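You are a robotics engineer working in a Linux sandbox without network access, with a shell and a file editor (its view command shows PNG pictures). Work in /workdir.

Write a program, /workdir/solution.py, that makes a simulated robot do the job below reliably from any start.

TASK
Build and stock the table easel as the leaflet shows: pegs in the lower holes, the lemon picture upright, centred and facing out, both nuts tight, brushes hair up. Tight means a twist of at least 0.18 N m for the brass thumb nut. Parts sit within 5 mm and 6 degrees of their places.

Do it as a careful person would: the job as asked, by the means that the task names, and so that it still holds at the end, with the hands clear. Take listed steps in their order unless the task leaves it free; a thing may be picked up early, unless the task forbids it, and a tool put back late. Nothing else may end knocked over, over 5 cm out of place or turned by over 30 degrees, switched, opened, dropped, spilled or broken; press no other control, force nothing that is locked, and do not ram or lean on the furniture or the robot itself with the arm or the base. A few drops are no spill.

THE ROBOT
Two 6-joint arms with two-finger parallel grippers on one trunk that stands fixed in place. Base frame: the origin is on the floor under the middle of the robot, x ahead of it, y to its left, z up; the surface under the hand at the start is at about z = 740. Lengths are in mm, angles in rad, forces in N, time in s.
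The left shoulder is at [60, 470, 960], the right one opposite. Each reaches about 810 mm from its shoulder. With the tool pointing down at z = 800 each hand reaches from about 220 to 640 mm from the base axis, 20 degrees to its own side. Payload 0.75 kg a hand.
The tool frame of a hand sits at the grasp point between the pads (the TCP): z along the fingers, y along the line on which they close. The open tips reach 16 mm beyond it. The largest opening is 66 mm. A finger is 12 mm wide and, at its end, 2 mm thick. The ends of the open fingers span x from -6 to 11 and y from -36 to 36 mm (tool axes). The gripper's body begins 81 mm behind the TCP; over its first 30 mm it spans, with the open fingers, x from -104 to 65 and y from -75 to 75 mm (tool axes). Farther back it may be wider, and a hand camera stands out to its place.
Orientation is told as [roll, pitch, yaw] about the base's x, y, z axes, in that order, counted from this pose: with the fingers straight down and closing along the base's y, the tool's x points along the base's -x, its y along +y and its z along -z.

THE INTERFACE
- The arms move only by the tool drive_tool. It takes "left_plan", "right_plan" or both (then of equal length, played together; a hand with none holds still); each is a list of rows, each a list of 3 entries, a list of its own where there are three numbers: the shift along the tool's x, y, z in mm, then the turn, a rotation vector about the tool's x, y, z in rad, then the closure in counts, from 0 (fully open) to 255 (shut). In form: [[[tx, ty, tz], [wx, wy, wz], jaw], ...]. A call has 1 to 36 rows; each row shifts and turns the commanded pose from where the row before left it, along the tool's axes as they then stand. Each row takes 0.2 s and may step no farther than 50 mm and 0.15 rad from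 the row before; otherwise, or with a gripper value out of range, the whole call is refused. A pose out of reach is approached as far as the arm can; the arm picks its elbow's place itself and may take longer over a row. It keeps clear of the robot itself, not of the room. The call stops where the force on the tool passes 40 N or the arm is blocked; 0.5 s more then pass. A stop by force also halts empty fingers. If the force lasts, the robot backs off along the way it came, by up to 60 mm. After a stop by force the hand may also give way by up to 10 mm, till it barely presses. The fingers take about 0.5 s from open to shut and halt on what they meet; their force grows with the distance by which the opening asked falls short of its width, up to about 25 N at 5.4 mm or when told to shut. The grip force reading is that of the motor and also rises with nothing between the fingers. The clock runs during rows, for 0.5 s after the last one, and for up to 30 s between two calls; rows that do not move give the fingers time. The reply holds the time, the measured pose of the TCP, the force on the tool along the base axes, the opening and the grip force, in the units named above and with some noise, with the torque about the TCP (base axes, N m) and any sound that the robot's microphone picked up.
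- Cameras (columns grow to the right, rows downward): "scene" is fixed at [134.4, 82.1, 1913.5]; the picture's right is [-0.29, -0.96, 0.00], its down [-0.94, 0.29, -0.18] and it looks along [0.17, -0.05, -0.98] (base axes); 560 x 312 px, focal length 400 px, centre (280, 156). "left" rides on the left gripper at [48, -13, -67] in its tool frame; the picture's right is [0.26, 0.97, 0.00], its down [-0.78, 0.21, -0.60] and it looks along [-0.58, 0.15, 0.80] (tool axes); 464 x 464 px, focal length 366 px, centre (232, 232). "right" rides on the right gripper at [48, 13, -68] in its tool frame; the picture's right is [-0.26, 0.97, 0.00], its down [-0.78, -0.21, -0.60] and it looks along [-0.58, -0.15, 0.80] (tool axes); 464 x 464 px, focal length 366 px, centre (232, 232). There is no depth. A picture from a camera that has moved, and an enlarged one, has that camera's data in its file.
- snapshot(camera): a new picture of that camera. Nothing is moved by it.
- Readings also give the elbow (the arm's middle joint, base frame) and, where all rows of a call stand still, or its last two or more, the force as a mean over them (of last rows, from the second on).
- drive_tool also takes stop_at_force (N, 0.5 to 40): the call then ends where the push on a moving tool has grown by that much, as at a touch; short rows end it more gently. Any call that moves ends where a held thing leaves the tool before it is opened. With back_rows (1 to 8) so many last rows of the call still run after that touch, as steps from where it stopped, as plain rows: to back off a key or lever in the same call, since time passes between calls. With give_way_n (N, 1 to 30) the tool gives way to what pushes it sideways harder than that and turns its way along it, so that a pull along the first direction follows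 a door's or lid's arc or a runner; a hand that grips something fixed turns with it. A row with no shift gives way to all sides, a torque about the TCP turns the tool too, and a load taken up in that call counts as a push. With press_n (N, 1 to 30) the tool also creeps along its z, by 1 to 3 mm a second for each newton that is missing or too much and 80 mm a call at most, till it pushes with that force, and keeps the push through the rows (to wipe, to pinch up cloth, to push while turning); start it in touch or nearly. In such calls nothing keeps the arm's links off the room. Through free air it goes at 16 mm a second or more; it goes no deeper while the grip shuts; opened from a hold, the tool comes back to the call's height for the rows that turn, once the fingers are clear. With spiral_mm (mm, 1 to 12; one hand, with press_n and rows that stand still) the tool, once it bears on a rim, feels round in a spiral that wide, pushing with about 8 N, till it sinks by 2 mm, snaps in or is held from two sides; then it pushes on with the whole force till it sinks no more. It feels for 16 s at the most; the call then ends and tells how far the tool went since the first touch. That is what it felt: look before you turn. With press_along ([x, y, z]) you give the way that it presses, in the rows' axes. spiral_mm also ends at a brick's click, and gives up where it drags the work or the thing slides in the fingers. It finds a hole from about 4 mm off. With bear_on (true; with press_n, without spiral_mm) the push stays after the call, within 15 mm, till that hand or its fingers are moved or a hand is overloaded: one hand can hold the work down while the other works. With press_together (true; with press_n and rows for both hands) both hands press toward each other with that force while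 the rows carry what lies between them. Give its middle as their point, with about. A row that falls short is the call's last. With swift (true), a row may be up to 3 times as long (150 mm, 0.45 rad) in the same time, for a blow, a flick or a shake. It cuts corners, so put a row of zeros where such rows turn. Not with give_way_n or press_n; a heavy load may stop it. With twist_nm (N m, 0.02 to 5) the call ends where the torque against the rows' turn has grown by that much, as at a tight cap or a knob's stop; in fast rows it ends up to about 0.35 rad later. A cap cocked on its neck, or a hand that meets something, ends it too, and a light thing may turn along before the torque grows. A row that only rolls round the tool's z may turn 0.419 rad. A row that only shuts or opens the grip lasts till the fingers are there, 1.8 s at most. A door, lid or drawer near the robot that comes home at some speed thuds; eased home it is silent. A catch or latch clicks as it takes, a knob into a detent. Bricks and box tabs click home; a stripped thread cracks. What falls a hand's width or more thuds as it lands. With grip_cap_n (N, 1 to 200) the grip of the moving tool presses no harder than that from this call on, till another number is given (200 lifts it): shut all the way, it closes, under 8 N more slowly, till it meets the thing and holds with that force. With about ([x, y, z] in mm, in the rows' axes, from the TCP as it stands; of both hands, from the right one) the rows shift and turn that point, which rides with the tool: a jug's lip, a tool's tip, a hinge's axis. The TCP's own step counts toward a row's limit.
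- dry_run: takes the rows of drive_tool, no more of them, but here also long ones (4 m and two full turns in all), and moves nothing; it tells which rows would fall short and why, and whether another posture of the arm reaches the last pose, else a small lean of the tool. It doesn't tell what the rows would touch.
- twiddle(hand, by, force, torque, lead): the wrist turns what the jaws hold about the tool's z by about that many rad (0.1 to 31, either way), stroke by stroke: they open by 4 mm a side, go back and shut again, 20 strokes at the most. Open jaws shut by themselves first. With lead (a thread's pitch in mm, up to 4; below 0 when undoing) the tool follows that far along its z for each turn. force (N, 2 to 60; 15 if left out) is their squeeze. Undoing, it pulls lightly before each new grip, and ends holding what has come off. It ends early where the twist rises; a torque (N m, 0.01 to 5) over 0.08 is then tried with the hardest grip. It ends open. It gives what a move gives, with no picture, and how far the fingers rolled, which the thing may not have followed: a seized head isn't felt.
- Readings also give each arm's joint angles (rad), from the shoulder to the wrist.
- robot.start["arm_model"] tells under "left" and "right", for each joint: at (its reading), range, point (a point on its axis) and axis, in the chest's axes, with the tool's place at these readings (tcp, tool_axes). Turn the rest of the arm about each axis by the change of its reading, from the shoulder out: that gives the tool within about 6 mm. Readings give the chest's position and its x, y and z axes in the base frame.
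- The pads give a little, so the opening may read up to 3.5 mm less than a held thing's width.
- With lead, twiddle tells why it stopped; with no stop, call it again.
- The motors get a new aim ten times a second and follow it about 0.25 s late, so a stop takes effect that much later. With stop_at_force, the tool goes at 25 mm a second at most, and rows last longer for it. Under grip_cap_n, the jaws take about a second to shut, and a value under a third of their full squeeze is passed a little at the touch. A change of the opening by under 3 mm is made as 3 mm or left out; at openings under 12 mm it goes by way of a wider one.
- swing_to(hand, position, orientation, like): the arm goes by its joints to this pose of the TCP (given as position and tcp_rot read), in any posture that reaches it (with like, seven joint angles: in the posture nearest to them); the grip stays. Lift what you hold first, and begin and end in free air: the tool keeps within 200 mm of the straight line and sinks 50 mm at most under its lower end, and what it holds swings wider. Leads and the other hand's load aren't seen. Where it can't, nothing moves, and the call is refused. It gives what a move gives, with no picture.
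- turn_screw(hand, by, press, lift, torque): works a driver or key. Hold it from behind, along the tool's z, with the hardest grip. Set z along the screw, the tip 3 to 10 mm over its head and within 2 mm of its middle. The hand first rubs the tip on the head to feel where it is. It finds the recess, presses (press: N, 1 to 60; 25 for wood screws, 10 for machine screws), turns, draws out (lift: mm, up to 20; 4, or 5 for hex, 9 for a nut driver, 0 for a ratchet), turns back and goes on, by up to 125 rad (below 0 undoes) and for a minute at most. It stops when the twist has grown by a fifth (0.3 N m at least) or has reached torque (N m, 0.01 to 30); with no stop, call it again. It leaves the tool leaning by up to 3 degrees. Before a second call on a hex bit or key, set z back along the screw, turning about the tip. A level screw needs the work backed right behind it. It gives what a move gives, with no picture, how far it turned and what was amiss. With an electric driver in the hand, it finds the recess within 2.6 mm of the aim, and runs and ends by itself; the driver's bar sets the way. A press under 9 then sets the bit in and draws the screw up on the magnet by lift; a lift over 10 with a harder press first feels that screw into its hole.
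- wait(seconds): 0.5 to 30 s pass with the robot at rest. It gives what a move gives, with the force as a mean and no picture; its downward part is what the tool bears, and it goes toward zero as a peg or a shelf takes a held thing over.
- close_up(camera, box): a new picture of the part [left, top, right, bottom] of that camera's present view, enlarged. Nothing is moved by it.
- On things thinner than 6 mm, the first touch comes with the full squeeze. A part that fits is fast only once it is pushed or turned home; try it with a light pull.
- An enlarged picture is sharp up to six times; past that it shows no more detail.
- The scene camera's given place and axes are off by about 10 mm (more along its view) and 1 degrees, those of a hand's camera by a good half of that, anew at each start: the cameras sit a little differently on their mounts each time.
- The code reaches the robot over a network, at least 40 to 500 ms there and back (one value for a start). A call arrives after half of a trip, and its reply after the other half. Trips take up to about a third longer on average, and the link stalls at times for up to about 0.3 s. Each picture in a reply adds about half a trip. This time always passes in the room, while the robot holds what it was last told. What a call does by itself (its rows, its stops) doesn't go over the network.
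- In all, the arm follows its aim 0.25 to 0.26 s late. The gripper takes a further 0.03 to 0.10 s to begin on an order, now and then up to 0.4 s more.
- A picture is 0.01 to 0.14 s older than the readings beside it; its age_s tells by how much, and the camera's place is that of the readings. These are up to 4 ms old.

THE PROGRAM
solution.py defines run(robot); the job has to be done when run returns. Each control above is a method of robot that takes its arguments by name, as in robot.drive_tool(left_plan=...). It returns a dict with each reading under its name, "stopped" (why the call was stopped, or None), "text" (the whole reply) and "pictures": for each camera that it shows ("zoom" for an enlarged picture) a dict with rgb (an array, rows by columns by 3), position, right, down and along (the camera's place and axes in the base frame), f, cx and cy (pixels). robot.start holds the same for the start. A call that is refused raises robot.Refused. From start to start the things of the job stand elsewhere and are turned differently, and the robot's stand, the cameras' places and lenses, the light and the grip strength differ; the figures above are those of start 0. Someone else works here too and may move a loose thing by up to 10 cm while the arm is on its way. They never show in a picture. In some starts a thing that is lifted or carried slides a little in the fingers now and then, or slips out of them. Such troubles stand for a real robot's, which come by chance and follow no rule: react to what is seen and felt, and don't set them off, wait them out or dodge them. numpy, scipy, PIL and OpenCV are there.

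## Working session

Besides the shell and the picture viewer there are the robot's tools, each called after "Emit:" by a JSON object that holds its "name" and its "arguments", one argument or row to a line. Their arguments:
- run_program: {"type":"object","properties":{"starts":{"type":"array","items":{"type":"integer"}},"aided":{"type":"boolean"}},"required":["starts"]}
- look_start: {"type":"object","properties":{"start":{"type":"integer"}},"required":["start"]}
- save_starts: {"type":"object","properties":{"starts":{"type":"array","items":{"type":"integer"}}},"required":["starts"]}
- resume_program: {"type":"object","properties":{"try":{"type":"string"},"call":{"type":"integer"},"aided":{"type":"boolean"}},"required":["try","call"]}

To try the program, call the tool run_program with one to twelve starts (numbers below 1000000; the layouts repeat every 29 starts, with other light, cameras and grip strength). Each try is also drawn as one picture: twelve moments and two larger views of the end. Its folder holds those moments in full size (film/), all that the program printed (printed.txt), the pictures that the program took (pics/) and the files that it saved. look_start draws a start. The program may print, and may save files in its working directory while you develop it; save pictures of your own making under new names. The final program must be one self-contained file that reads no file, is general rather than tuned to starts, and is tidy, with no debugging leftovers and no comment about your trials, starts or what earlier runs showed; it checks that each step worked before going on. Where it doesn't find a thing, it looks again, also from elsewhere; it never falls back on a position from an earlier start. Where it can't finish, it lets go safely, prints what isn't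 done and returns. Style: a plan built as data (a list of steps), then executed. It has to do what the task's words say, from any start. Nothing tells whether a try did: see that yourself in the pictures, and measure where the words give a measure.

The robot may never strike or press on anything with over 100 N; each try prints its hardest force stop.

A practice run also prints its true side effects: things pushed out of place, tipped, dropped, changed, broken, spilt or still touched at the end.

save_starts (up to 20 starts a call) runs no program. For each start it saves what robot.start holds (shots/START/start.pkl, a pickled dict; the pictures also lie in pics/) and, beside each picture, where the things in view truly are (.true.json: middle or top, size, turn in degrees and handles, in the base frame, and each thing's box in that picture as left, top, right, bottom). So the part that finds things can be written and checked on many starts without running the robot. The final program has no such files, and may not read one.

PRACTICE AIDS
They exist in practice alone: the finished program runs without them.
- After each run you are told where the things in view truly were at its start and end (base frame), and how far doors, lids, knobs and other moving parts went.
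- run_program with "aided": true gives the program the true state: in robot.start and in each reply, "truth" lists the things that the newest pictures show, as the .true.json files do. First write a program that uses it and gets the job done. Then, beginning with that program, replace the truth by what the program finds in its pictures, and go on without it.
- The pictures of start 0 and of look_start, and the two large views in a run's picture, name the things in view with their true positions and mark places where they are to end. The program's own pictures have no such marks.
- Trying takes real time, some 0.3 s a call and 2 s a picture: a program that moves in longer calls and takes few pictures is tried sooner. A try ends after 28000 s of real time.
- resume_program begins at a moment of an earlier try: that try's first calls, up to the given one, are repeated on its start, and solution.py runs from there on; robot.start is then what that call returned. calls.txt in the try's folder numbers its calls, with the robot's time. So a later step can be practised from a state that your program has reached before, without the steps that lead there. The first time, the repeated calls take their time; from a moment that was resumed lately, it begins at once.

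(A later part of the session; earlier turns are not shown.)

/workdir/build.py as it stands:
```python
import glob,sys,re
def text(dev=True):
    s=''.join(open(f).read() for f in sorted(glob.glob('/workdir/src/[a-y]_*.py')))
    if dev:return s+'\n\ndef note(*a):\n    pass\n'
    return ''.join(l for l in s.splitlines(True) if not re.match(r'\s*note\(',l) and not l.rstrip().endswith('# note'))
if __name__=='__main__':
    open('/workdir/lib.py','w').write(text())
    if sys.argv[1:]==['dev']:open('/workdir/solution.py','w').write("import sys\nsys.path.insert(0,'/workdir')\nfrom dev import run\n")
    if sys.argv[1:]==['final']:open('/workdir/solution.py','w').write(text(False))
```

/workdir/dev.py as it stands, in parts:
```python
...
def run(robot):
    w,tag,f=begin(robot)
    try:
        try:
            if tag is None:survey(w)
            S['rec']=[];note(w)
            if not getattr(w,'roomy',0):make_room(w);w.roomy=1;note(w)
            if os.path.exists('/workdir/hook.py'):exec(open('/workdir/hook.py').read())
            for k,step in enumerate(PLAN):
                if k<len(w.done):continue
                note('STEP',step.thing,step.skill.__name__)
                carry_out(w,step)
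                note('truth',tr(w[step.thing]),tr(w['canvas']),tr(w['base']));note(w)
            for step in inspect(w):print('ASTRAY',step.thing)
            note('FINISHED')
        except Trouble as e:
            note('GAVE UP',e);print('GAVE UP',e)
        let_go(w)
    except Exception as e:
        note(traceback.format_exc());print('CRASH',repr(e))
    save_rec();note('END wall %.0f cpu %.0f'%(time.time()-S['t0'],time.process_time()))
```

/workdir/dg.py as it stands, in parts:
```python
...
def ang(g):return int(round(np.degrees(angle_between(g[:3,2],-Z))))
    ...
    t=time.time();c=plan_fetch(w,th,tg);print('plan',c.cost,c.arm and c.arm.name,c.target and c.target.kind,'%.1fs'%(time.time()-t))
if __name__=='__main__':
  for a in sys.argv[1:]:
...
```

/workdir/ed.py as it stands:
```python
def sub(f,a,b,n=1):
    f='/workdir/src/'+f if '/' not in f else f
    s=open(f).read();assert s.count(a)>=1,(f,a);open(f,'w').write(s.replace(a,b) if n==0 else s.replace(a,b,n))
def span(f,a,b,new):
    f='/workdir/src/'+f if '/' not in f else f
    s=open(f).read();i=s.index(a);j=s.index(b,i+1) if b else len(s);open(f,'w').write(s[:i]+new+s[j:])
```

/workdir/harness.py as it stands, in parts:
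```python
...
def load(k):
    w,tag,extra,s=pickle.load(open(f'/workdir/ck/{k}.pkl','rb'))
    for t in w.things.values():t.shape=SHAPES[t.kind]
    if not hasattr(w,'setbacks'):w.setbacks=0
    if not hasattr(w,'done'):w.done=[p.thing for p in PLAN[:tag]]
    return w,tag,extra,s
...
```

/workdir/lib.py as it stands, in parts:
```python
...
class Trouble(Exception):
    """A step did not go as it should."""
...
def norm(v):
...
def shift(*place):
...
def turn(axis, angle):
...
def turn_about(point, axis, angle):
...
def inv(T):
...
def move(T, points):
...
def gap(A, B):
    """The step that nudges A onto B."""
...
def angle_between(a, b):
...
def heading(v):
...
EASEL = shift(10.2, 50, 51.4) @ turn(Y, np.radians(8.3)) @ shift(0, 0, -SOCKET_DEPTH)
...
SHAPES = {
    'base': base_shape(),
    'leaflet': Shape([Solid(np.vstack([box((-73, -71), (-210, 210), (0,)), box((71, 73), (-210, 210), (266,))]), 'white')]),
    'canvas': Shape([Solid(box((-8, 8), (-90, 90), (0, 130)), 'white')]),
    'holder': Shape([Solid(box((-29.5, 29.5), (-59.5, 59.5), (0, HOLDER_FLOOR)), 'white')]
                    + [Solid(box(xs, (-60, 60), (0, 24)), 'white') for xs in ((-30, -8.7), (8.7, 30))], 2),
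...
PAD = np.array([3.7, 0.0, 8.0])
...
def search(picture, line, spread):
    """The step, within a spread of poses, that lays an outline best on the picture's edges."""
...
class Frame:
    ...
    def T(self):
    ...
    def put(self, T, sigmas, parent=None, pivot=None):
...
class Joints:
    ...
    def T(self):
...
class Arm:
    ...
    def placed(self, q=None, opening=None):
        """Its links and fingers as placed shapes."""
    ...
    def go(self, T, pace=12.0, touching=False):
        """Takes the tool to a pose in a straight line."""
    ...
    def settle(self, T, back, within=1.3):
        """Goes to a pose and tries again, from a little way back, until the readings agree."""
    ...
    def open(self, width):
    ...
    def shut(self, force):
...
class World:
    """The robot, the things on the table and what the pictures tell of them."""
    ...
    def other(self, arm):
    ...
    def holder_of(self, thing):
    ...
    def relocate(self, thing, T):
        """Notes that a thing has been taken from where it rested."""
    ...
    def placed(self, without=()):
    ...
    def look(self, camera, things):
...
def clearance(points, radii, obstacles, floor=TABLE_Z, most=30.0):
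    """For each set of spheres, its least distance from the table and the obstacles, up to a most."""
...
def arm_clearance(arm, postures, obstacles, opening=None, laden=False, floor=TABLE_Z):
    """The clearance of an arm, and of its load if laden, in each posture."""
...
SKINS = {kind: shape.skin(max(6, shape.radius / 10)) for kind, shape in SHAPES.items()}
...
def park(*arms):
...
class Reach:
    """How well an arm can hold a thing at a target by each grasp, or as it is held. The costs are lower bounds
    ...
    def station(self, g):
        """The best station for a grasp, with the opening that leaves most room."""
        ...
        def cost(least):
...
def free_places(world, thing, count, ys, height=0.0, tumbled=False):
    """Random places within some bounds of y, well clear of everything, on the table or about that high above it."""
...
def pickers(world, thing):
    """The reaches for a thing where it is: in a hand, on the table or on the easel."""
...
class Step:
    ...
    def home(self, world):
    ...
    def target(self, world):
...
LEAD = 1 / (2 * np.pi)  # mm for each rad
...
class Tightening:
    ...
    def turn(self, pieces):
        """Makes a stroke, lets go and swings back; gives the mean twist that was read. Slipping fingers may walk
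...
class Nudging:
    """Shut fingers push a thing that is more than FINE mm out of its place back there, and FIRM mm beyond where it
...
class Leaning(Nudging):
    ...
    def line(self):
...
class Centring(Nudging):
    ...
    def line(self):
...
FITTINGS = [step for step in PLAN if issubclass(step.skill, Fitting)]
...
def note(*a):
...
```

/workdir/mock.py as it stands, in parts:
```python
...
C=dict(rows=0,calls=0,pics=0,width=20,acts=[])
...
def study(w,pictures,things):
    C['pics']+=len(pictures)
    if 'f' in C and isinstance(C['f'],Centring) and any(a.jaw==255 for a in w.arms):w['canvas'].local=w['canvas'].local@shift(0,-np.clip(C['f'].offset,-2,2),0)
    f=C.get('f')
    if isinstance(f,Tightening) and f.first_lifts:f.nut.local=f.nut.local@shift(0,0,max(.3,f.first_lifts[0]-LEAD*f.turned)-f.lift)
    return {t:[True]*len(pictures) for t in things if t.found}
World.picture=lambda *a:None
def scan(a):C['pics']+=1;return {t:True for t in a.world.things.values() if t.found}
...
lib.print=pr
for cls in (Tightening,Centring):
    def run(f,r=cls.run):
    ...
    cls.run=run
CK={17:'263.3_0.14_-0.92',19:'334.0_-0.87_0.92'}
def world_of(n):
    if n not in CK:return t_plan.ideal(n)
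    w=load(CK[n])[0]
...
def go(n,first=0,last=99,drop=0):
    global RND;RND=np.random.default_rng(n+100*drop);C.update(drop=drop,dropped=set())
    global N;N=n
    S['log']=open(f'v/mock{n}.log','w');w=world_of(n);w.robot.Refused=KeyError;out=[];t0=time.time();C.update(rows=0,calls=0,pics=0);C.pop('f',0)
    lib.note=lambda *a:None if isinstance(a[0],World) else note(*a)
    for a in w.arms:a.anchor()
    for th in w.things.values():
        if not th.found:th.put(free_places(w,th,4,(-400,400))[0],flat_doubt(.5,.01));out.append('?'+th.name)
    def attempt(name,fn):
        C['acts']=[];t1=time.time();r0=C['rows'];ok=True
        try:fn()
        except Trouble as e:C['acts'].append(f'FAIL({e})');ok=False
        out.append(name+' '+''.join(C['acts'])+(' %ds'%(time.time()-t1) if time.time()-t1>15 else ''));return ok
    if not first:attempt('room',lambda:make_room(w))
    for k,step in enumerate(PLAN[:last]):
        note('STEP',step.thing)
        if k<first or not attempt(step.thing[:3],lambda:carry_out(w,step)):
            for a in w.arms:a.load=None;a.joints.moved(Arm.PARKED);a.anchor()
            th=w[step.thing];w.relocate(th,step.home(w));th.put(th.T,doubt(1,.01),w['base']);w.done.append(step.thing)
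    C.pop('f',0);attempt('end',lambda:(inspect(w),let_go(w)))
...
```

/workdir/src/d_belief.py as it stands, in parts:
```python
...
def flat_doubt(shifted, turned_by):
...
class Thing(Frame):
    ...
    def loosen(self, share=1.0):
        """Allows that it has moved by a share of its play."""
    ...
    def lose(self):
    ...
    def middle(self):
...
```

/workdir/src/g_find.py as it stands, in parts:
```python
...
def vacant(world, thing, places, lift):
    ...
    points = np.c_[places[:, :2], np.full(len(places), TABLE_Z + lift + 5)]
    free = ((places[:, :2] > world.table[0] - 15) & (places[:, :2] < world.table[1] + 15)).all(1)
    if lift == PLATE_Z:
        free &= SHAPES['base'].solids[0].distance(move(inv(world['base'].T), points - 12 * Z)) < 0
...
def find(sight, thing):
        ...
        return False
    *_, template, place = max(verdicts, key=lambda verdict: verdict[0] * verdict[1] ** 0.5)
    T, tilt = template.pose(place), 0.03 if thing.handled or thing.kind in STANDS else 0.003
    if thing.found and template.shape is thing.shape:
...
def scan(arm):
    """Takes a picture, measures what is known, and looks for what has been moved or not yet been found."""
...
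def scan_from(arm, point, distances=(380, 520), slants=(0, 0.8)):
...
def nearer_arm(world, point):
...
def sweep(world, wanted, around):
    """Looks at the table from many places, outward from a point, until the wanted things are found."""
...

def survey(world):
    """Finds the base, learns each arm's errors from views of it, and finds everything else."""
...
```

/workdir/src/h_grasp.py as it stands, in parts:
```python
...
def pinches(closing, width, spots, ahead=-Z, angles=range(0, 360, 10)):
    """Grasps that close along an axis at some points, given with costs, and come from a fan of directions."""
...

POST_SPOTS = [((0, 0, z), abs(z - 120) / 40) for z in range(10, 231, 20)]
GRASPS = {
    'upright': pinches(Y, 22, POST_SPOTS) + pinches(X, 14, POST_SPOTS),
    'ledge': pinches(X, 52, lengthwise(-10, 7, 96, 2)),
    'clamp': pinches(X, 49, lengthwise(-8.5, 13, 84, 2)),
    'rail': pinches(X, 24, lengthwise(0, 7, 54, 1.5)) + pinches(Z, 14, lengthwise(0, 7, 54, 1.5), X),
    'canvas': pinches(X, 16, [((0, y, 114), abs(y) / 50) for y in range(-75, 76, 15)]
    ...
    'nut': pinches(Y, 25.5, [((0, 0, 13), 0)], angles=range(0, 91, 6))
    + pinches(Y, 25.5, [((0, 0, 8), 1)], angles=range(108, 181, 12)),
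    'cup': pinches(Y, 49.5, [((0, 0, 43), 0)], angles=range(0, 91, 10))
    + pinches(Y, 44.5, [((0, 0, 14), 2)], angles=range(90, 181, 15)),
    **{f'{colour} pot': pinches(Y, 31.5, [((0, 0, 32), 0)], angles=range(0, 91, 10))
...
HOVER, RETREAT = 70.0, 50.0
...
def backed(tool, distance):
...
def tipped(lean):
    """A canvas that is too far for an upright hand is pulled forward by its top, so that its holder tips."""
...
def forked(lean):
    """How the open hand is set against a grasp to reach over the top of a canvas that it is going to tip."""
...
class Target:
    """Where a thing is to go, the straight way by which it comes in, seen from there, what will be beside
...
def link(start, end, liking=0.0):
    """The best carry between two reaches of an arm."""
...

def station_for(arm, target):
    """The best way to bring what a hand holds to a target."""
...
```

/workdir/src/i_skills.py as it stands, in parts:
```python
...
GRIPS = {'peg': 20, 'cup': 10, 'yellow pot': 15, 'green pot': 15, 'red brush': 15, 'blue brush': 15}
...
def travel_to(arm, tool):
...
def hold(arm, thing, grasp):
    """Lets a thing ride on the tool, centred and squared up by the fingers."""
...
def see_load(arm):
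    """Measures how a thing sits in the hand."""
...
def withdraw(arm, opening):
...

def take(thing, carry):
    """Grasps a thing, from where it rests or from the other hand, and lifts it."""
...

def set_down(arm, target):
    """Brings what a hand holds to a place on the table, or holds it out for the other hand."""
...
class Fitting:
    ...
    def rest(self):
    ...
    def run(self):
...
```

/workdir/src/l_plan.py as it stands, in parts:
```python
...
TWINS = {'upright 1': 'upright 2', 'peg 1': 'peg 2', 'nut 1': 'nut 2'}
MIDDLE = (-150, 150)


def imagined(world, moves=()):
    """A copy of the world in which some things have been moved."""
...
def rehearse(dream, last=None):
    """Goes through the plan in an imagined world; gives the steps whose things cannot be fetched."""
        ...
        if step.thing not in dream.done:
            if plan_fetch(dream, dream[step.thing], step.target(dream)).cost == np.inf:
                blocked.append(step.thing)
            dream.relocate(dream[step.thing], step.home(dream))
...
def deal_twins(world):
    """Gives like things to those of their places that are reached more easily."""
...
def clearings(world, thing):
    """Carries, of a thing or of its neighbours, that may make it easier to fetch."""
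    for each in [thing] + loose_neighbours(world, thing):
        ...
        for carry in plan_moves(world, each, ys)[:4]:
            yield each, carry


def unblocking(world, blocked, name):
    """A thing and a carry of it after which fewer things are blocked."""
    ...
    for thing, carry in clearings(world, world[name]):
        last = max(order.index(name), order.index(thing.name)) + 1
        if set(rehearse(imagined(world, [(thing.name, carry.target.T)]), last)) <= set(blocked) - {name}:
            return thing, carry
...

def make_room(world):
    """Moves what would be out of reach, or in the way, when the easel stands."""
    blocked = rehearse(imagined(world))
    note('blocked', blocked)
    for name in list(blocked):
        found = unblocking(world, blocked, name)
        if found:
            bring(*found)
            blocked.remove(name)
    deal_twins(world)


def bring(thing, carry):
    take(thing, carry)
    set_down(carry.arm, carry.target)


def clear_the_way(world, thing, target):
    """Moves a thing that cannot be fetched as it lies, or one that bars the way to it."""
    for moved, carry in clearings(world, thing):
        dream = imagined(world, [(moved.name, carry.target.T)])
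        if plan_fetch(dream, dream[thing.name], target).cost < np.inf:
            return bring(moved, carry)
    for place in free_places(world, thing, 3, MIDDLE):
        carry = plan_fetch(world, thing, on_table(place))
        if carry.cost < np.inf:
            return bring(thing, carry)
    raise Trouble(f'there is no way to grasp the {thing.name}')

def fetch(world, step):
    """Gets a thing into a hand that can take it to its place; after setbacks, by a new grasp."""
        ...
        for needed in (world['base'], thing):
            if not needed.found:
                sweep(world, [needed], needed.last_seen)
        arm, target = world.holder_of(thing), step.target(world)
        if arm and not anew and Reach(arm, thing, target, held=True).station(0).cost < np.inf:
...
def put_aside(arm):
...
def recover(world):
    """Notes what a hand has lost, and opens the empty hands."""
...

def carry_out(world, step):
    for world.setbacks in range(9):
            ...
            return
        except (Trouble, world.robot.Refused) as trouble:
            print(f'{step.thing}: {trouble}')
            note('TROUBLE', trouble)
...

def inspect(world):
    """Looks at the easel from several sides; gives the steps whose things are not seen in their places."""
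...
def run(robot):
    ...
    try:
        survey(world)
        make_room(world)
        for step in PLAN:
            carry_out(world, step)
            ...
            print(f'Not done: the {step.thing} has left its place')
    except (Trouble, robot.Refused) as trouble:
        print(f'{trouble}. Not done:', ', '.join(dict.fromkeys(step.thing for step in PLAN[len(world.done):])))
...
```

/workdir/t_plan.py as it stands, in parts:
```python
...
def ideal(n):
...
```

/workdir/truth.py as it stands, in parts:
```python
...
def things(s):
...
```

```bash
cd /workdir; cat > t_j.py <<'EOF'
from dg import *
import t_plan
def show(w,th):
  print(th.name,th.middle,[(t.name,t.middle.round().astype(int).tolist()) for t in w.things.values() if t.found and t is not th and norm(t.middle-th.middle)<130+t.shape.radius])
  for s in pickers(w,th):
    G=s.grasps;out=[]
    for row,g in enumerate(s.which):
        some=np.flatnonzero(s.strain[row]<np.inf);P=s.postures[row,some]
        res=[]
        for k in range(len(some)):
            r={t.name:arm_clearance(s.arm,P[k],[(t.shape,t.T)],G.width[g]+7,floor=0).min() for t in w.things.values() if t.found and t is not th}
            r['floor']=arm_clearance(s.arm,P[k],[],G.width[g]+7,floor=s.floor-5).min()
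            n=min(r,key=r.get);res.append((round(float(r[n]),1),n,round(np.degrees(heading(s.tools[row,some[k]][:3,2]))),round(float(s.strain[row,some[k]]),1)))
        out.append((max(res),s.arm.name,ang(G.T[g]),move(G.T[g],PAD).round().tolist(),round(float(s.station(g).cost),1)))
    for o in sorted(out)[::-1][:5]:print('   ',*o)
if __name__=='__main__':
    w=t_plan.ideal(16)
    for n in ('nut 1','nut 2'):show(w,w[n])
    w=t_plan.ideal(15);print([(t.name,t.middle.round().astype(int).tolist()) for t in w.things.values() if t.found])
    for step in FITTINGS:
        th=w[step.thing]
        if not th.found:th.put(free_places(w,th,4,(-400,400))[0],flat_doubt(.5,.01));print('?',th.name)
    for step in FITTINGS:
        th=w[step.thing];tg=step.target(w)
        print(step.thing,tg.T[:3,3],[round(float(min([s.station(g).cost for g in s.which],default=np.inf)),1) for s in pickers(w,th)],[round(float(min([s.station(g).cost for g in s.which],default=np.inf)),1) for s in [Reach(a,th,tg) for a in w.arms]])
        w.relocate(th,step.home(w))
EOF
OMP_NUM_THREADS=1 python3 t_j.py
```

```text
nut 1 [635.  66. 748.] [('base', [514, 200, 769]), ('canvas', [662, -68, 811]), ('holder', [662, -68, 752]), ('peg 1', [632, 205, 763])]
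    (-3.7, 'base', -25, 4.7) left 36 [0.0, 0.0, 13.0] inf
    (-8.2, 'base', -15, 3.5) left 42 [0.0, 0.0, 13.0] inf
    (-9.7, 'base', -20, 4.4) left 36 [0.0, 0.0, 13.0] inf
    (-10.4, 'base', -50, 2.0) left 48 [0.0, 0.0, 13.0] inf
    (-10.9, 'base', -60, 2.7) left 54 [0.0, 0.0, 13.0] inf
nut 2 [ 345. -260.  748.] [('rack', [430, -186, 752]), ('clamp', [360, -45, 750]), ('cup', [307, -156, 768]), ('red brush', [432, -246, 819]), ('blue brush', [431, -206, 819])]
    (10.0, 'floor', 0, 3.7) right 0 [0.0, 0.0, 13.0] 0.0
    (10.0, 'floor', 0, 3.7) right 0 [0.0, 0.0, 13.0] 0.0
    (9.5, 'red brush', -167, 1.2) right 6 [0.0, 0.0, 13.0] 0.1
    (9.5, 'floor', 158, 0.0) right 6 [0.0, 0.0, 13.0] 0.0
    (9.1, 'floor', 173, 0.2) right 12 [0.0, 0.0, 13.0] 0.1
[('base', [614, 50, 769]), ('leaflet', [809, 330, 873]), ('canvas', [683, -279, 811]), ('holder', [683, -279, 752]), ('rack', [569, -315, 752]), ('ledge', [565, 524, 750]), ('upright 1', [492, 274, 747]), ('upright 2', [525, 321, 747]), ('rail', [569, 379, 747]), ('clamp', [489, -184, 750]), ('cup', [397, -487, 768]), ('yellow pot', [413, 21, 760]), ('green pot', [497, -285, 760]), ('red brush', [569, -375, 819]), ('blue brush', [569, -335, 819]), ('nut 1', [447, -100, 748]), ('nut 2', [480, -400, 748]), ('peg 1', [672, -414, 763])]
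? peg 2
upright 1 [619.51  30.   759.24] [0.6, inf] [2.2, inf]
upright 2 [619.51 170.   759.24] [0.6, inf] [0.0, inf]
peg 1 [638.38  30.   812.37] [inf, 0.1] [0.5, 2.5]
peg 2 [638.38 170.   812.37] [0.7, inf] [0.1, inf]
ledge [628.5  100.   820.89] [0.6, inf] [inf, inf]
canvas [615.21 100.   837.18] [inf, 0.0] [2.1, inf]
clamp [648.09 100.   955.17] [inf, 0.0] [2.6, inf]
rail [653.48 100.   992.08] [0.6, inf] [inf, inf]
nut 1 [ 655.37   30.   1005.04] [1.2, 0.0] [4.3, inf]
nut 2 [ 655.37  170.   1005.04] [inf, 0.0] [0.9, inf]
green pot [ 562. -100.  759.] [inf, 0.0] [inf, 1.0]
yellow pot [562. -50. 759.] [0.0, 0.0] [3.1, 2.1]
cup [615. -75. 759.] [inf, 0.0] [inf, 0.3]
red brush [669. -50. 759.] [inf, 0.0] [inf, 0.7]
blue brush [ 669. -100.  759.] [inf, 0.0] [inf, 0.2]
```

```bash
cd /workdir; cat > t_k.py <<'EOF'
from dg import *
import t_plan
for dx,yaw in ((0,0),(-6,0),(-12,0),(-20,0),(-30,0),(0,.06),(-10,.1),(-20,.13)):
    w=t_plan.ideal(15);b=w['base'];b.local=shift(dx,0,0)@b.local@turn(Z,yaw)
    for t in w.things.values():
        if t.name not in('base','leaflet'):t.local=shift(300,-2000,740);t.parent=None
    out=[]
    for step in FITTINGS:
        th=w[step.thing];tg=step.target(w);r=[Reach(a,th,tg) for a in w.arms]
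        c=min([(round(float(s.station(g).cost+s.grasps.cost[g]),1),s.arm.name[0],ang(s.grasps.T[g]),int(move(s.grasps.T[g],PAD)[1]),len(s.which)) for s in r for g in s.which],default=None)
        out.append(f'{step.thing[:3]} {c}' if step.thing in('ledge','rail','clamp','canvas') else f'{step.thing[:3]} {c and c[0]}')
        w.relocate(th,step.home(w))
    print(dx,yaw,*out)
EOF
OMP_NUM_THREADS=1 python3 t_k.py
```

```text
0 0 upr 4.0 upr 0.3 peg 0.5 peg 0.1 led None can (3.6, 'l', 70, 75, 141) cla (5.8, 'l', 100, 70, 6) rai (inf, 'l', 90, -54, 358) nut 4.3 nut 0.9 gre 1.0 yel 2.1 cup 0.3 red 1.1 blu 0.5
-6 0 upr 3.0 upr 0.3 peg 0.4 peg 0.1 led None can (3.5, 'l', 70, 75, 167) cla (4.5, 'l', 100, 56, 20) rai (inf, 'l', 90, -54, 380) nut 4.2 nut 0.9 gre 1.0 yel 2.0 cup 0.3 red 1.0 blu 0.4
-12 0 upr 2.2 upr 0.3 peg 0.3 peg 0.1 led (7.8, 'l', 80, 96, 2) can (3.5, 'l', 70, 75, 190) cla (3.2, 'l', 90, 42, 31) rai (inf, 'l', 90, -54, 426) nut 1.9 nut 0.9 gre 1.0 yel 1.9 cup 0.3 red 0.8 blu 0.2
-20 0 upr 1.5 upr 0.3 peg 0.3 peg 0.1 led (6.4, 'l', 80, 96, 8) can (3.5, 'l', 70, 75, 227) cla (2.1, 'l', 90, 28, 49) rai (5.7, 'l', 90, -54, 504) nut 1.3 nut 1.0 gre 1.0 yel 1.8 cup 0.2 red 0.7 blu 0.2
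-30 0 upr 0.8 upr 0.3 peg 0.2 peg 0.0 led (4.8, 'l', 70, 96, 22) can (3.5, 'l', 70, 75, 267) cla (1.7, 'l', 90, 28, 77) rai (2.8, 'l', 80, -54, 604) nut 1.2 nut 1.0 gre 1.0 yel 1.7 cup 0.2 red 0.4 blu 0.1
0 0.06 upr 6.3 upr 0.3 peg 0.8 peg 0.0 led (6.3, 'l', 80, 96, 7) can (3.5, 'l', 70, 75, 192) cla (2.3, 'l', 90, 28, 42) rai (5.9, 'l', 90, -54, 450) nut 3.5 nut 1.0 gre 1.0 yel 1.9 cup 0.4 red 1.9 blu 0.6
-10 0.1 upr 5.6 upr 0.3 peg 0.6 peg 0.0 led (4.2, 'l', 70, 32, 36) can (3.5, 'l', 70, 75, 269) cla (1.3, 'l', 80, 28, 92) rai (1.7, 'l', 80, -36, 602) nut 2.0 nut 0.9 gre 1.0 yel 1.7 cup 0.4 red 1.3 blu 0.6
-20 0.13 upr 4.5 upr 0.3 peg 0.4 peg 0.0 led (3.3, 'l', 70, 32, 64) can (3.5, 'l', 70, 75, 310) cla (1.2, 'l', 70, 28, 134) rai (0.9, 'l', 80, -18, 742) nut 1.2 nut 0.8 gre 1.0 yel 1.6 cup 0.3 red 1.1 blu 0.5
```

```bash
cd /workdir; cat > /tmp/e4.py <<'EOF'
import sys;sys.path.insert(0,'/workdir')
from ed import *
f='h_grasp.py'
sub(f,"""    + pinches(Y, 25.5, [((0, 0, 8), 1)], angles=range(108, 181, 12)),
""","""    + pinches(Y, 25.5, [((0, 0, 8), 1)], angles=range(108, 181, 12))
    + pinches(Y, 25.5, [((0, 0, 19), 8)], angles=range(21, 43, 3)),
""")
EOF
python3 /tmp/e4.py; python3 build.py; cat > t_l.py <<'EOF'
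from t_j import *
w=t_plan.ideal(16);show(w,w['nut 1'])
w=load('620.5_-0.91_-0.16')[0];show(w,w['nut 1'])
w=load('2549.9_-0.91_0.45')[0];show(w,w['nut 2'])
EOF
OMP_NUM_THREADS=1 python3 t_l.py
```

```text
nut 1 [635.  66. 748.] [('base', [514, 200, 769]), ('canvas', [662, -68, 811]), ('holder', [662, -68, 752]), ('peg 1', [632, 205, 763])]
    (-1.0, 'base', -25, 4.0) left 36 [0.0, 0.0, 19.0] inf
    (-1.9, 'base', -15, 4.3) left 39 [0.0, 0.0, 19.0] inf
    (-2.3, 'base', -10, 4.4) left 42 [0.0, 0.0, 19.0] inf
    (-3.7, 'base', -20, 3.8) left 36 [0.0, 0.0, 19.0] inf
    (-3.7, 'base', -25, 4.7) left 36 [0.0, 0.0, 13.0] inf
nut 1 [ 644.03 -102.49  747.26] [('base', [517, -3, 769]), ('peg 1', [673, -154, 763])]
    (5.9, 'base', 7, 4.7) right 30 [0.0, 0.0, 19.0] 4.9
    (3.6, 'base', 24, 3.7) right 27 [0.0, 0.0, 19.0] 5.8
    (3.5, 'base', 3, 4.4) right 33 [0.0, 0.0, 19.0] 4.6
    (2.6, 'base', 11, 4.3) right 27 [0.0, 0.0, 19.0] 8.1
    (0.4, 'base', 12, 1.5) right 36 [0.0, 0.0, 19.0] inf
nut 2 [ 643.67 -102.76  747.23] [('base', [518, -4, 768]), ('canvas', [532, 46, 900]), ('ledge', [525, 45, 832]), ('upright 1', [545, -20, 888])]
    (1.9, 'base', 28, 3.5) right 27 [0.0, 0.0, 19.0] 7.1
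    (1.2, 'base', 29, 1.9) right 30 [0.0, 0.0, 19.0] 6.6
    (0.0, 'base', 58, 4.3) right 33 [0.0, 0.0, 19.0] inf
    (-0.3, 'base', 47, 4.2) right 27 [0.0, 0.0, 19.0] inf
    (-1.6, 'base', 63, 4.0) right 36 [0.0, 0.0, 19.0] inf
```

```bash
cd /workdir; cat > /tmp/e5.py <<'EOF'
import sys;sys.path.insert(0,'/workdir')
from ed import *
f='h_grasp.py'
sub(f,"[((0, 0, 19), 8)]","[((0, 0, 19), LAST_RESORT)]")
sub(f,"""POST_SPOTS = ""","""LAST_RESORT = 40
BLOCK_GRASPS = pinches(X, 37.6, [((0, y, 24), 0) for y in (-90, -30, 30, 90)])
POST_SPOTS = """)
sub(f,"""GRASPS = {
""","""GRASPS = {
    'base': replace(BLOCK_GRASPS, T=EASEL @ BLOCK_GRASPS.T),
""")
sub(f,'''def station_for(''','''def plan_pulls(world):
    """Carries that draw the bare base a little nearer. It turns as it slides, unless it is pulled at its middle."""
    base, carries, spots = world['base'], [], np.rint(GRASPS['base'].T[:, 1] @ np.r_[PAD, 1])
    for y in np.unique(spots):
        pivot = -10 - 160 ** 2 / (y + 10)
        goal = base.T @ turn_about((0, pivot, 0), Z, 35 / (y - pivot))
        skin = move(goal, SKINS['base'])
        if clearance(skin[None], np.zeros(len(skin)), world.placed([base]), 0)[0] > 3:
            carries += [link(*(Reach(arm, base, Target(T, Z, 0.0, kind='table'), spots == y) for T in (base.T, goal)))
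                        for arm in world.arms]
    return sorted((carry for carry in carries if carry.cost < np.inf), key=lambda carry: carry.cost)


def station_for(''')
f='i_skills.py'
span(f,'def take(thing, carry):','def set_down(','''def close_on(thing, carry):
    """Looks at a thing from nearer and nearer and shuts a hand on it; gives the grasp."""
    arm, world, pick, planned = carry.arm, carry.arm.world, carry.pick, thing.T
    giver, grasp = world.holder_of(thing), inv(planned) @ pick.tool
    approach = forked(pick.lean) @ grasp
    note('take', thing.name, arm.name, carry.cost, 'lean', pick.lean, 'open', pick.opening, 'pad', move(grasp, PAD), 'along', grasp[:3, 2], carry.target.kind)
    arm.grasp = grasp  # note
    if not giver:
        park(world.other(arm))
    arm.open(pick.opening)
    travel_to(arm, backed(planned @ approach, HOVER))
    seen = scan(arm).get(thing)
    note('hover', seen, thing.quality, thing.found and gap(planned, thing.T))
    if giver and not seen:
        thing.loosen(2)
        see_load(giver)
        seen = scan(arm).get(thing)
    if not seen and not giver and world.setbacks and thing.found:
        thing.lose()
    if not seen or np.abs(thing.T @ approach - planned @ approach).max() > 15:
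        raise Trouble(f'the {thing.name} is not where it was')
    arm.go(backed(thing.T @ approach, 25), 20)
    seen = world.look(arm.camera, [thing])
    note('near', seen[thing], thing.quality, gap(planned, thing.T))
    if seen[thing] is False and thing.quality < 0.35:
        arm.go(backed(arm.T, HOVER - 25), 20)
        raise Trouble(f'the {thing.name} is not where it was')
    arm.settle(thing.T @ approach, -6 * arm.T[:3, 2])
    note('at', gap(arm.T, thing.T @ approach))
    if pick.lean:
        arm.go(thing.T @ tipped(pick.lean) @ grasp, 4)
        arm.shut(6)
    arm.shut(GRIPS.get(thing.kind, 200))
    note('shut', arm.width, carry.width, gap(arm.T, thing.T @ tipped(pick.lean) @ grasp))
    if not -5 < arm.width - carry.width < 2.5:
        withdraw(arm, pick.opening)
        raise Trouble(f'the {thing.name} was not grasped well')
    return grasp


def take(thing, carry):
    """Grasps a thing, from where it rests or from the other hand, and lifts it."""
    arm, world, lean = carry.arm, carry.arm.world, carry.pick.lean
    giver, lying, grasp = world.holder_of(thing), thing.parent is None, close_on(thing, carry)
    world.relocate(thing, thing.T @ tipped(lean))
    hold(arm, thing, grasp)
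    if giver:
        withdraw(giver, giver.width + 20)
    elif lying:
        arm.go(shift(35 * (thing.T[:3, 2] if lean else Z)) @ arm.T, 10)
    see_load(arm)


def pull(base, carry):
    """Slides the base over the table, and measures where it has got to."""
    arm, tool = carry.arm, carry.target.T @ close_on(base, carry)
    base.put(carry.target.T, flat_doubt(6, 0.04))
    try:
        arm.go(tool, 4, touching=True)
        note('pulled', gap(arm.T, tool), arm.wrench[0])
        arm.go(shift(tool[:3, 3] - arm.T[:3, 3]) @ tool, 2, touching=True)
    finally:
        withdraw(arm, carry.pick.opening)
    if not sum(bool(scan_from(arm, base.middle, (330, 480)).get(base)) for _ in range(3)):
        base.lose()
        sweep(arm.world, [base], base.last_seen)
    note('base at', gap(carry.target.T, base.T))


''')
f='g_find.py'
sub(f,"(places[:, :2] > world.table[0] - 15)","(places[:, :2] > world.table[0] + (10, -15))")
sub(f,"""    *_, template, place = max(verdicts, key=lambda verdict: verdict[0] * verdict[1] ** 0.5)
""","""    merits = [quality * score ** 0.5 * (1.1 if template.rest[2, :3] @ thing.last_up > 0.9 else 1)
              for quality, score, template, _ in verdicts]
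    *_, template, place = verdicts[np.argmax(merits)]
""")
sub(f,'''def survey(world):''','''def find_again(world, thing):
    """Looks for a lost thing, and then makes sure from close by how it lies."""
    for _ in range(3):
        if not thing.found:
            sweep(world, [thing], thing.last_seen)
            for _ in range(2):
                if thing.found:
                    scan_from(nearer_arm(world, thing.middle), thing.middle, (240, 360), (0.3, 0.9))


def survey(world):''')
f='l_plan.py'
sub(f,"""            if not needed.found:
                sweep(world, [needed], needed.last_seen)
""","""            find_again(world, needed)
""")
sub(f,".cost == np.inf:\n                blocked",".cost >= LAST_RESORT:\n                blocked")
sub(f,'''    """Carries, of a thing or of its neighbours, that may make it easier to fetch."""''','''    """Carries, of a thing, of its neighbours or of the base, that may make it easier to fetch."""''')
sub(f,"""            yield each, carry
""","""            yield each, carry
    for carry in plan_pulls(world):
        yield world['base'], carry
""")
sub(f,"""        last = max(order.index(name), order.index(thing.name)) + 1
""","""        last = max(order.index(name), order.index(thing.name)) + 1 if thing.name in order else None
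""")
span(f,"def make_room(world):","def clear_the_way(",'''def make_room(world):
    """Moves what would be out of reach, or in the way, when the easel stands."""
    for arm in world.arms:
        if arm.load:
            put_aside(arm)
    for thing in world.things.values():
        find_again(world, thing)
    blocked = rehearse(imagined(world))
    note('blocked', blocked)
    for name in list(blocked):
        found = name in blocked and unblocking(world, blocked, name)
        if found:
            bring(*found)
            blocked = rehearse(imagined(world))
            note('blocked', blocked)
    deal_twins(world)


def bring(thing, carry):
    if thing.kind == 'base':
        return pull(thing, carry)
    take(thing, carry)
    set_down(carry.arm, carry.target)


''')
sub(f,"""    raise Trouble(f'there is no way to grasp""","""    if thing.parent is None:
        thing.lose()
    raise Trouble(f'there is no way to grasp""")
span(f,"def carry_out(world, step):","def inspect(",'''def persist(world, what, action):
    """Does something, and after a setback does it again from how things then are."""
    for world.setbacks in range(9):
        try:
            return action()
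        except (*FAULTS, world.robot.Refused) as trouble:
            print(f'{what}: {trouble}')
            note('TROUBLE', trouble, '' if isinstance(trouble, Trouble) else __import__('traceback').format_exc())
            recover(world)
    raise Trouble(f'{what}: given up')


def carry_out(world, step):
    persist(world, step.thing, lambda: step.skill(world, step).run())
    world.done.append(step.thing)


''')
sub(f,"except (Trouble, world.robot.Refused) as trouble:\n            print(trouble)","except (*FAULTS, world.robot.Refused) as trouble:\n            print(trouble)")
sub(f,"except (Trouble, robot.Refused) as trouble:","except (*FAULTS, robot.Refused) as trouble:")
sub(f,"""        survey(world)
        make_room(world)
""","""        survey(world)
        persist(world, 'making room', lambda: make_room(world))
""")
sub(f,"MIDDLE = (-150, 150)\n","MIDDLE = (-150, 150)\nFAULTS = (Trouble, ArithmeticError, LookupError, ValueError)\n")
EOF
python3 /tmp/e5.py; python3 build.py; for s in 18 20 21 22 23 24 25 26 27 28 46 48; do echo "$s $(grep -a 'CHECKPOINT 0' runs/037_start$s/log.txt | head -1 | awk '{print $1,$2,$5}') $(awk '/CHECKPOINT 0/{exit} /  found /{print $1,$4,$5}' runs/037_start$s/log.txt | tail -4 | cut -d'(' -f1 | tr '\n' ' ')"; done
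```

```text
18 c56 p25 t=148.0 c32 rack  c32 red brush c39 ledge  c55 leaflet  
20 c76 p33 t=215.7 c38 peg 2 c45 nut 1 c49 upright 1 c75 leaflet  
21 c65 p27 t=180.4 c41 rail  c45 upright 2 c47 upright 1 c64 canvas  
22 c69 p31 t=193.9 c41 leaflet  c41 ledge  c59 cup  c68 yellow pot 
23 c131 p56 t=327.4 c45 leaflet  c49 upright 2 c99 upright 1 c130 cup  
24 c39 p17 t=112.0 c34 nut 2 c36 leaflet  c36 cup  c38 rail  
25 c67 p29 t=182.4 c43 upright 1 c45 leaflet  c57 green pot c66 red brush 
26 c52 p22 t=151.1 c40 blue brush c47 leaflet  c51 upright 1 c51 peg 2 
27 c75 p32 t=184.7 c39 ledge  c43 upright 1 c61 leaflet  c74 cup  
28 c190 p75 t=620.5 c139 cup  c170 ledge  c184 upright 2 c189 green pot 
46 c80 p33 t=224.7 c72 cup  c74 nut 2 c77 ledge  c79 leaflet  
48 c74 p32 t=198.9 c32 red brush c32 nut 2 c32 peg 2 c73 leaflet  
```

```bash
cd /workdir; cat > /tmp/e6.py <<'EOF'
import sys;sys.path.insert(0,'/workdir')
from ed import *
sub('i_skills.py',"if not seen and not giver and world.setbacks and thing.found:","if not seen and world.setbacks and thing.found and thing.parent is None:")
f='/workdir/mock.py'
span(f,"    if 'f' in C and isinstance(C['f'],Centring)","    return {t:[True]","""    f=C.get('f')
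    if isinstance(f,Homing) and (C['pushed'] or len(w.done)>18):f.thing.local=inv(w['base'].T)@f.step.home(w)
    if isinstance(f,Tightening):f.nut.local=f.nut.local@shift(0,0,max(.6,6.6-LEAD*f.nut.turned)-f.lift)
""")
span(f,"for cls in (Tightening,Centring):","CK={","""for cls in (Tightening,Nudging):
    def run(f,r=cls.run):
        C['f']=f;C['width']=24.5;C['pushed']=0
        if isinstance(f,Tightening):C['acts'].append(f'{f.arm.name[0].upper()}{f.stroke}')
        elif isinstance(f,Centring):f.thing.local=f.thing.local@shift(0,5*(-1)**N,0)
        elif isinstance(f,Leaning):f.thing.local=f.thing.local@turn(Y,-.06)
        r(f);C['f']=None
    cls.run=run
ap0=Nudging.approach
def ap(f):
    a=ap0(f);C['pushed']=1;C['acts'].append(f"{a.name[0]}{np.degrees(angle_between(a.T[:3,2],f.line()[2])):.0f}");return a
Nudging.approach=ap
pull0=lib.pull
def pull(b,c):
    C['width']=c.width-1;T=b.T;pull0(b,c);C['acts'].append(f'PULL{c.arm.name[0]}{c.cost:.1f}{gap(T,b.T)}')
lib.pull=pull
lib.scan_from=lambda a,*k:scan(a)
World.picture=lambda *a:None
""")
sub(f,"attempt('room',lambda:make_room(w))","attempt('room',lambda:persist(w,'room',lambda:make_room(w)))")
sub(f,"CK={17:'263.3_0.14_-0.92',19:'334.0_-0.87_0.92'}","""CK={17:'263.3_0.14_-0.92',19:'334.0_-0.87_0.92'}
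import re
for n in range(20,29):CK[n]=re.search(r'CHECKPOINT 0 t=\\S+ (\\S+)',open(f'runs/037_start{n}/log.txt').read())[1]""")
sub('/workdir/harness.py',"    for t in w.things.values():t.shape=SHAPES[t.kind]\n","    for t in w.things.values():t.shape=SHAPES[t.kind];t.last_up=getattr(t,'last_up',Z);t.turned=getattr(t,'turned',0.)\n")
sub('/workdir/dev.py',"make_room(w);w.roomy=1","persist(w,'room',lambda:make_room(w));w.roomy=1")
EOF
python3 /tmp/e6.py; python3 build.py; export OMP_NUM_THREADS=1; (timeout 560 python3 mock.py 15 28 > v/m1.txt 2>&1 &); timeout 560 python3 mock.py 16 12 > v/m2.txt 2>&1; sleep 5; cat v/m1.txt v/m2.txt
```

```text
16|[514. 200.]|room L2> 162s|upr L1|upr L2|peg L1|peg L2|led L12>L6|can R8/0.35^L0|can l14|cla L2|rai L3|nut {there is no way to grasp the nut 1}{unknown}{unknown}{unknown}{unknown}{unknown}{unknown}{unknown}{unknown}FAIL(nut 1: given up)|nut L2.0|nut R5>L1|nut L2.0|peg l23|peg l2|can l14|gre L1|yel R3|cup L1|red R4|blu R1|peg |peg |end |cpu|205|rows|7103|598|389
12|[464. -50.]|room |upr L3|upr L1|peg R0|peg R1|led L10^R2|can R1|can r1|cla L1|rai L5|nut R2|nut R2.0|nut R2|nut L2.0|peg r9|peg l31|can l23|gre R1|yel R1|cup R0|red R0|blu R0|peg |peg |end |cpu|52|rows|7203|590|390
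```

```bash
cd /workdir; ls; wc -l src/*.py; cat v/m1.txt; tail -30 v/mock16.log; pgrep -af mock
```

```text
__pycache__
build.py
caldata.pkl
caldata2.pkl
calfit.py
calfit2.py
calfit3.py
calposes.pkl
ck
dev.py
dev_loop.py
dg.py
ed.py
errfit.py
exp1.py
fake.py
fingfit.py
fric.py
g2.py
geo18.pkl
geo_fit.pkl
geofit.py
getcal.py
gfit.py
gfit2.py
gfit3.py
harness.py
kin.py
lg.sh
lib.py
mock.py
mont.py
nutcases.pkl
offs.pkl
old_dev.py
old_z_dev.py
ov.py
parts.py
pics
replay.py
rp.py
runs
rv.py
shots
snap
solution.py
src
src_bak1
src_bak2
src_bak3
src_bak4
start0
t1.py
t_a.py
t_b.py
t_c.py
t_cal.py
t_canvas.py
t_d.py
t_e.py
t_f.py
t_find.py
t_g.py
t_goal.py
t_h.py
t_i.py
t_j.py
t_k.py
t_l.py
t_mem.py
t_peg.py
t_plan.py
t_r.py
t_route.py
t_tn.py
t_tr.py
th.py
truth.py
v
vis.py
   167 src/a_geometry.py
   208 src/b_shapes.py
   213 src/c_vision.py
   145 src/d_belief.py
   182 src/e_arm.py
   239 src/f_world.py
   333 src/g_find.py
   306 src/h_grasp.py
   364 src/i_skills.py
   148 src/j_nuts.py
   140 src/k_nudge.py
   236 src/l_plan.py
  2681 total
c0 p0   align 1 21.50 0.00
c0 p0 watch lift 21.5 miss 0.00 (0.00 0.00 0.00 0.00 -0.00 0.00) [- -] ++
c0 p0 push 13.50 13.50 (0.00 0.00 0.00 -0.00 0.00 0.00)
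c0 p0 watch lift 13.5 miss 0.00 (0.00 0.00 0.00 0.00 -0.00 0.00) [- -] ++
c0 p0 push -0.50 -0.50 (0.00 0.00 0.00 -0.00 0.00 0.00)
c0 p0 watch lift -0.5 miss 0.00 (0.00 0.00 0.00 0.00 -0.00 0.00) [- -] +++
c0 p0 watch lift -0.5 miss 0.00 (0.00 0.00 0.00 0.00 -0.00 0.00) [- -] +++
c0 p0 astray blue brush (0.00 0.00 -0.50) 1.00
c0 p0 STEP peg 1
c0 p0 views 30 (1.11 1.18 1.20 1.21)
c0 p0   nudge sees [True True] [- - - -] 0.00 (0.00 0.00 0.00 0.00 0.00 0.00)
c0 p0 STEP peg 2
c0 p0 views 30 (1.23 1.23 1.29 1.30)
c0 p0   nudge sees [True True] [- - - -] 0.00 (0.00 0.00 0.00 0.00 0.00 0.00)
c0 p0 unseen []
c0 p0 astray upright 1 (0.00 -0.00 -2.00) 0.00
c0 p0 astray upright 2 (0.00 -0.00 -3.49) 0.00
c0 p0 astray peg 1 (0.00 0.00 0.00) 0.00
c0 p0 astray peg 2 (0.00 0.00 0.00) 0.00
c0 p0 astray ledge (0.00 0.00 0.14) 0.61
c0 p0 astray canvas (0.00 0.00 0.00) 0.00
c0 p0 astray clamp (-0.00 0.00 -0.50) 0.61
c0 p0 astray rail (0.00 0.00 -0.74) 0.61
c0 p0 astray nut 1 (0.00 0.00 -0.69) 0.00
c0 p0 astray nut 2 (0.00 -0.00 0.80) 0.00
c0 p0 astray green pot (0.00 -0.00 -0.50) 0.00
c0 p0 astray yellow pot (0.00 0.00 -0.50) 1.00
c0 p0 astray cup (0.00 -0.00 -0.50) 1.00
c0 p0 astray red brush (-0.00 0.00 -0.50) 0.50
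c0 p0 astray blue brush (0.00 0.00 -0.50) 1.00
10880 timeout 560 python3 mock.py 15 28
```

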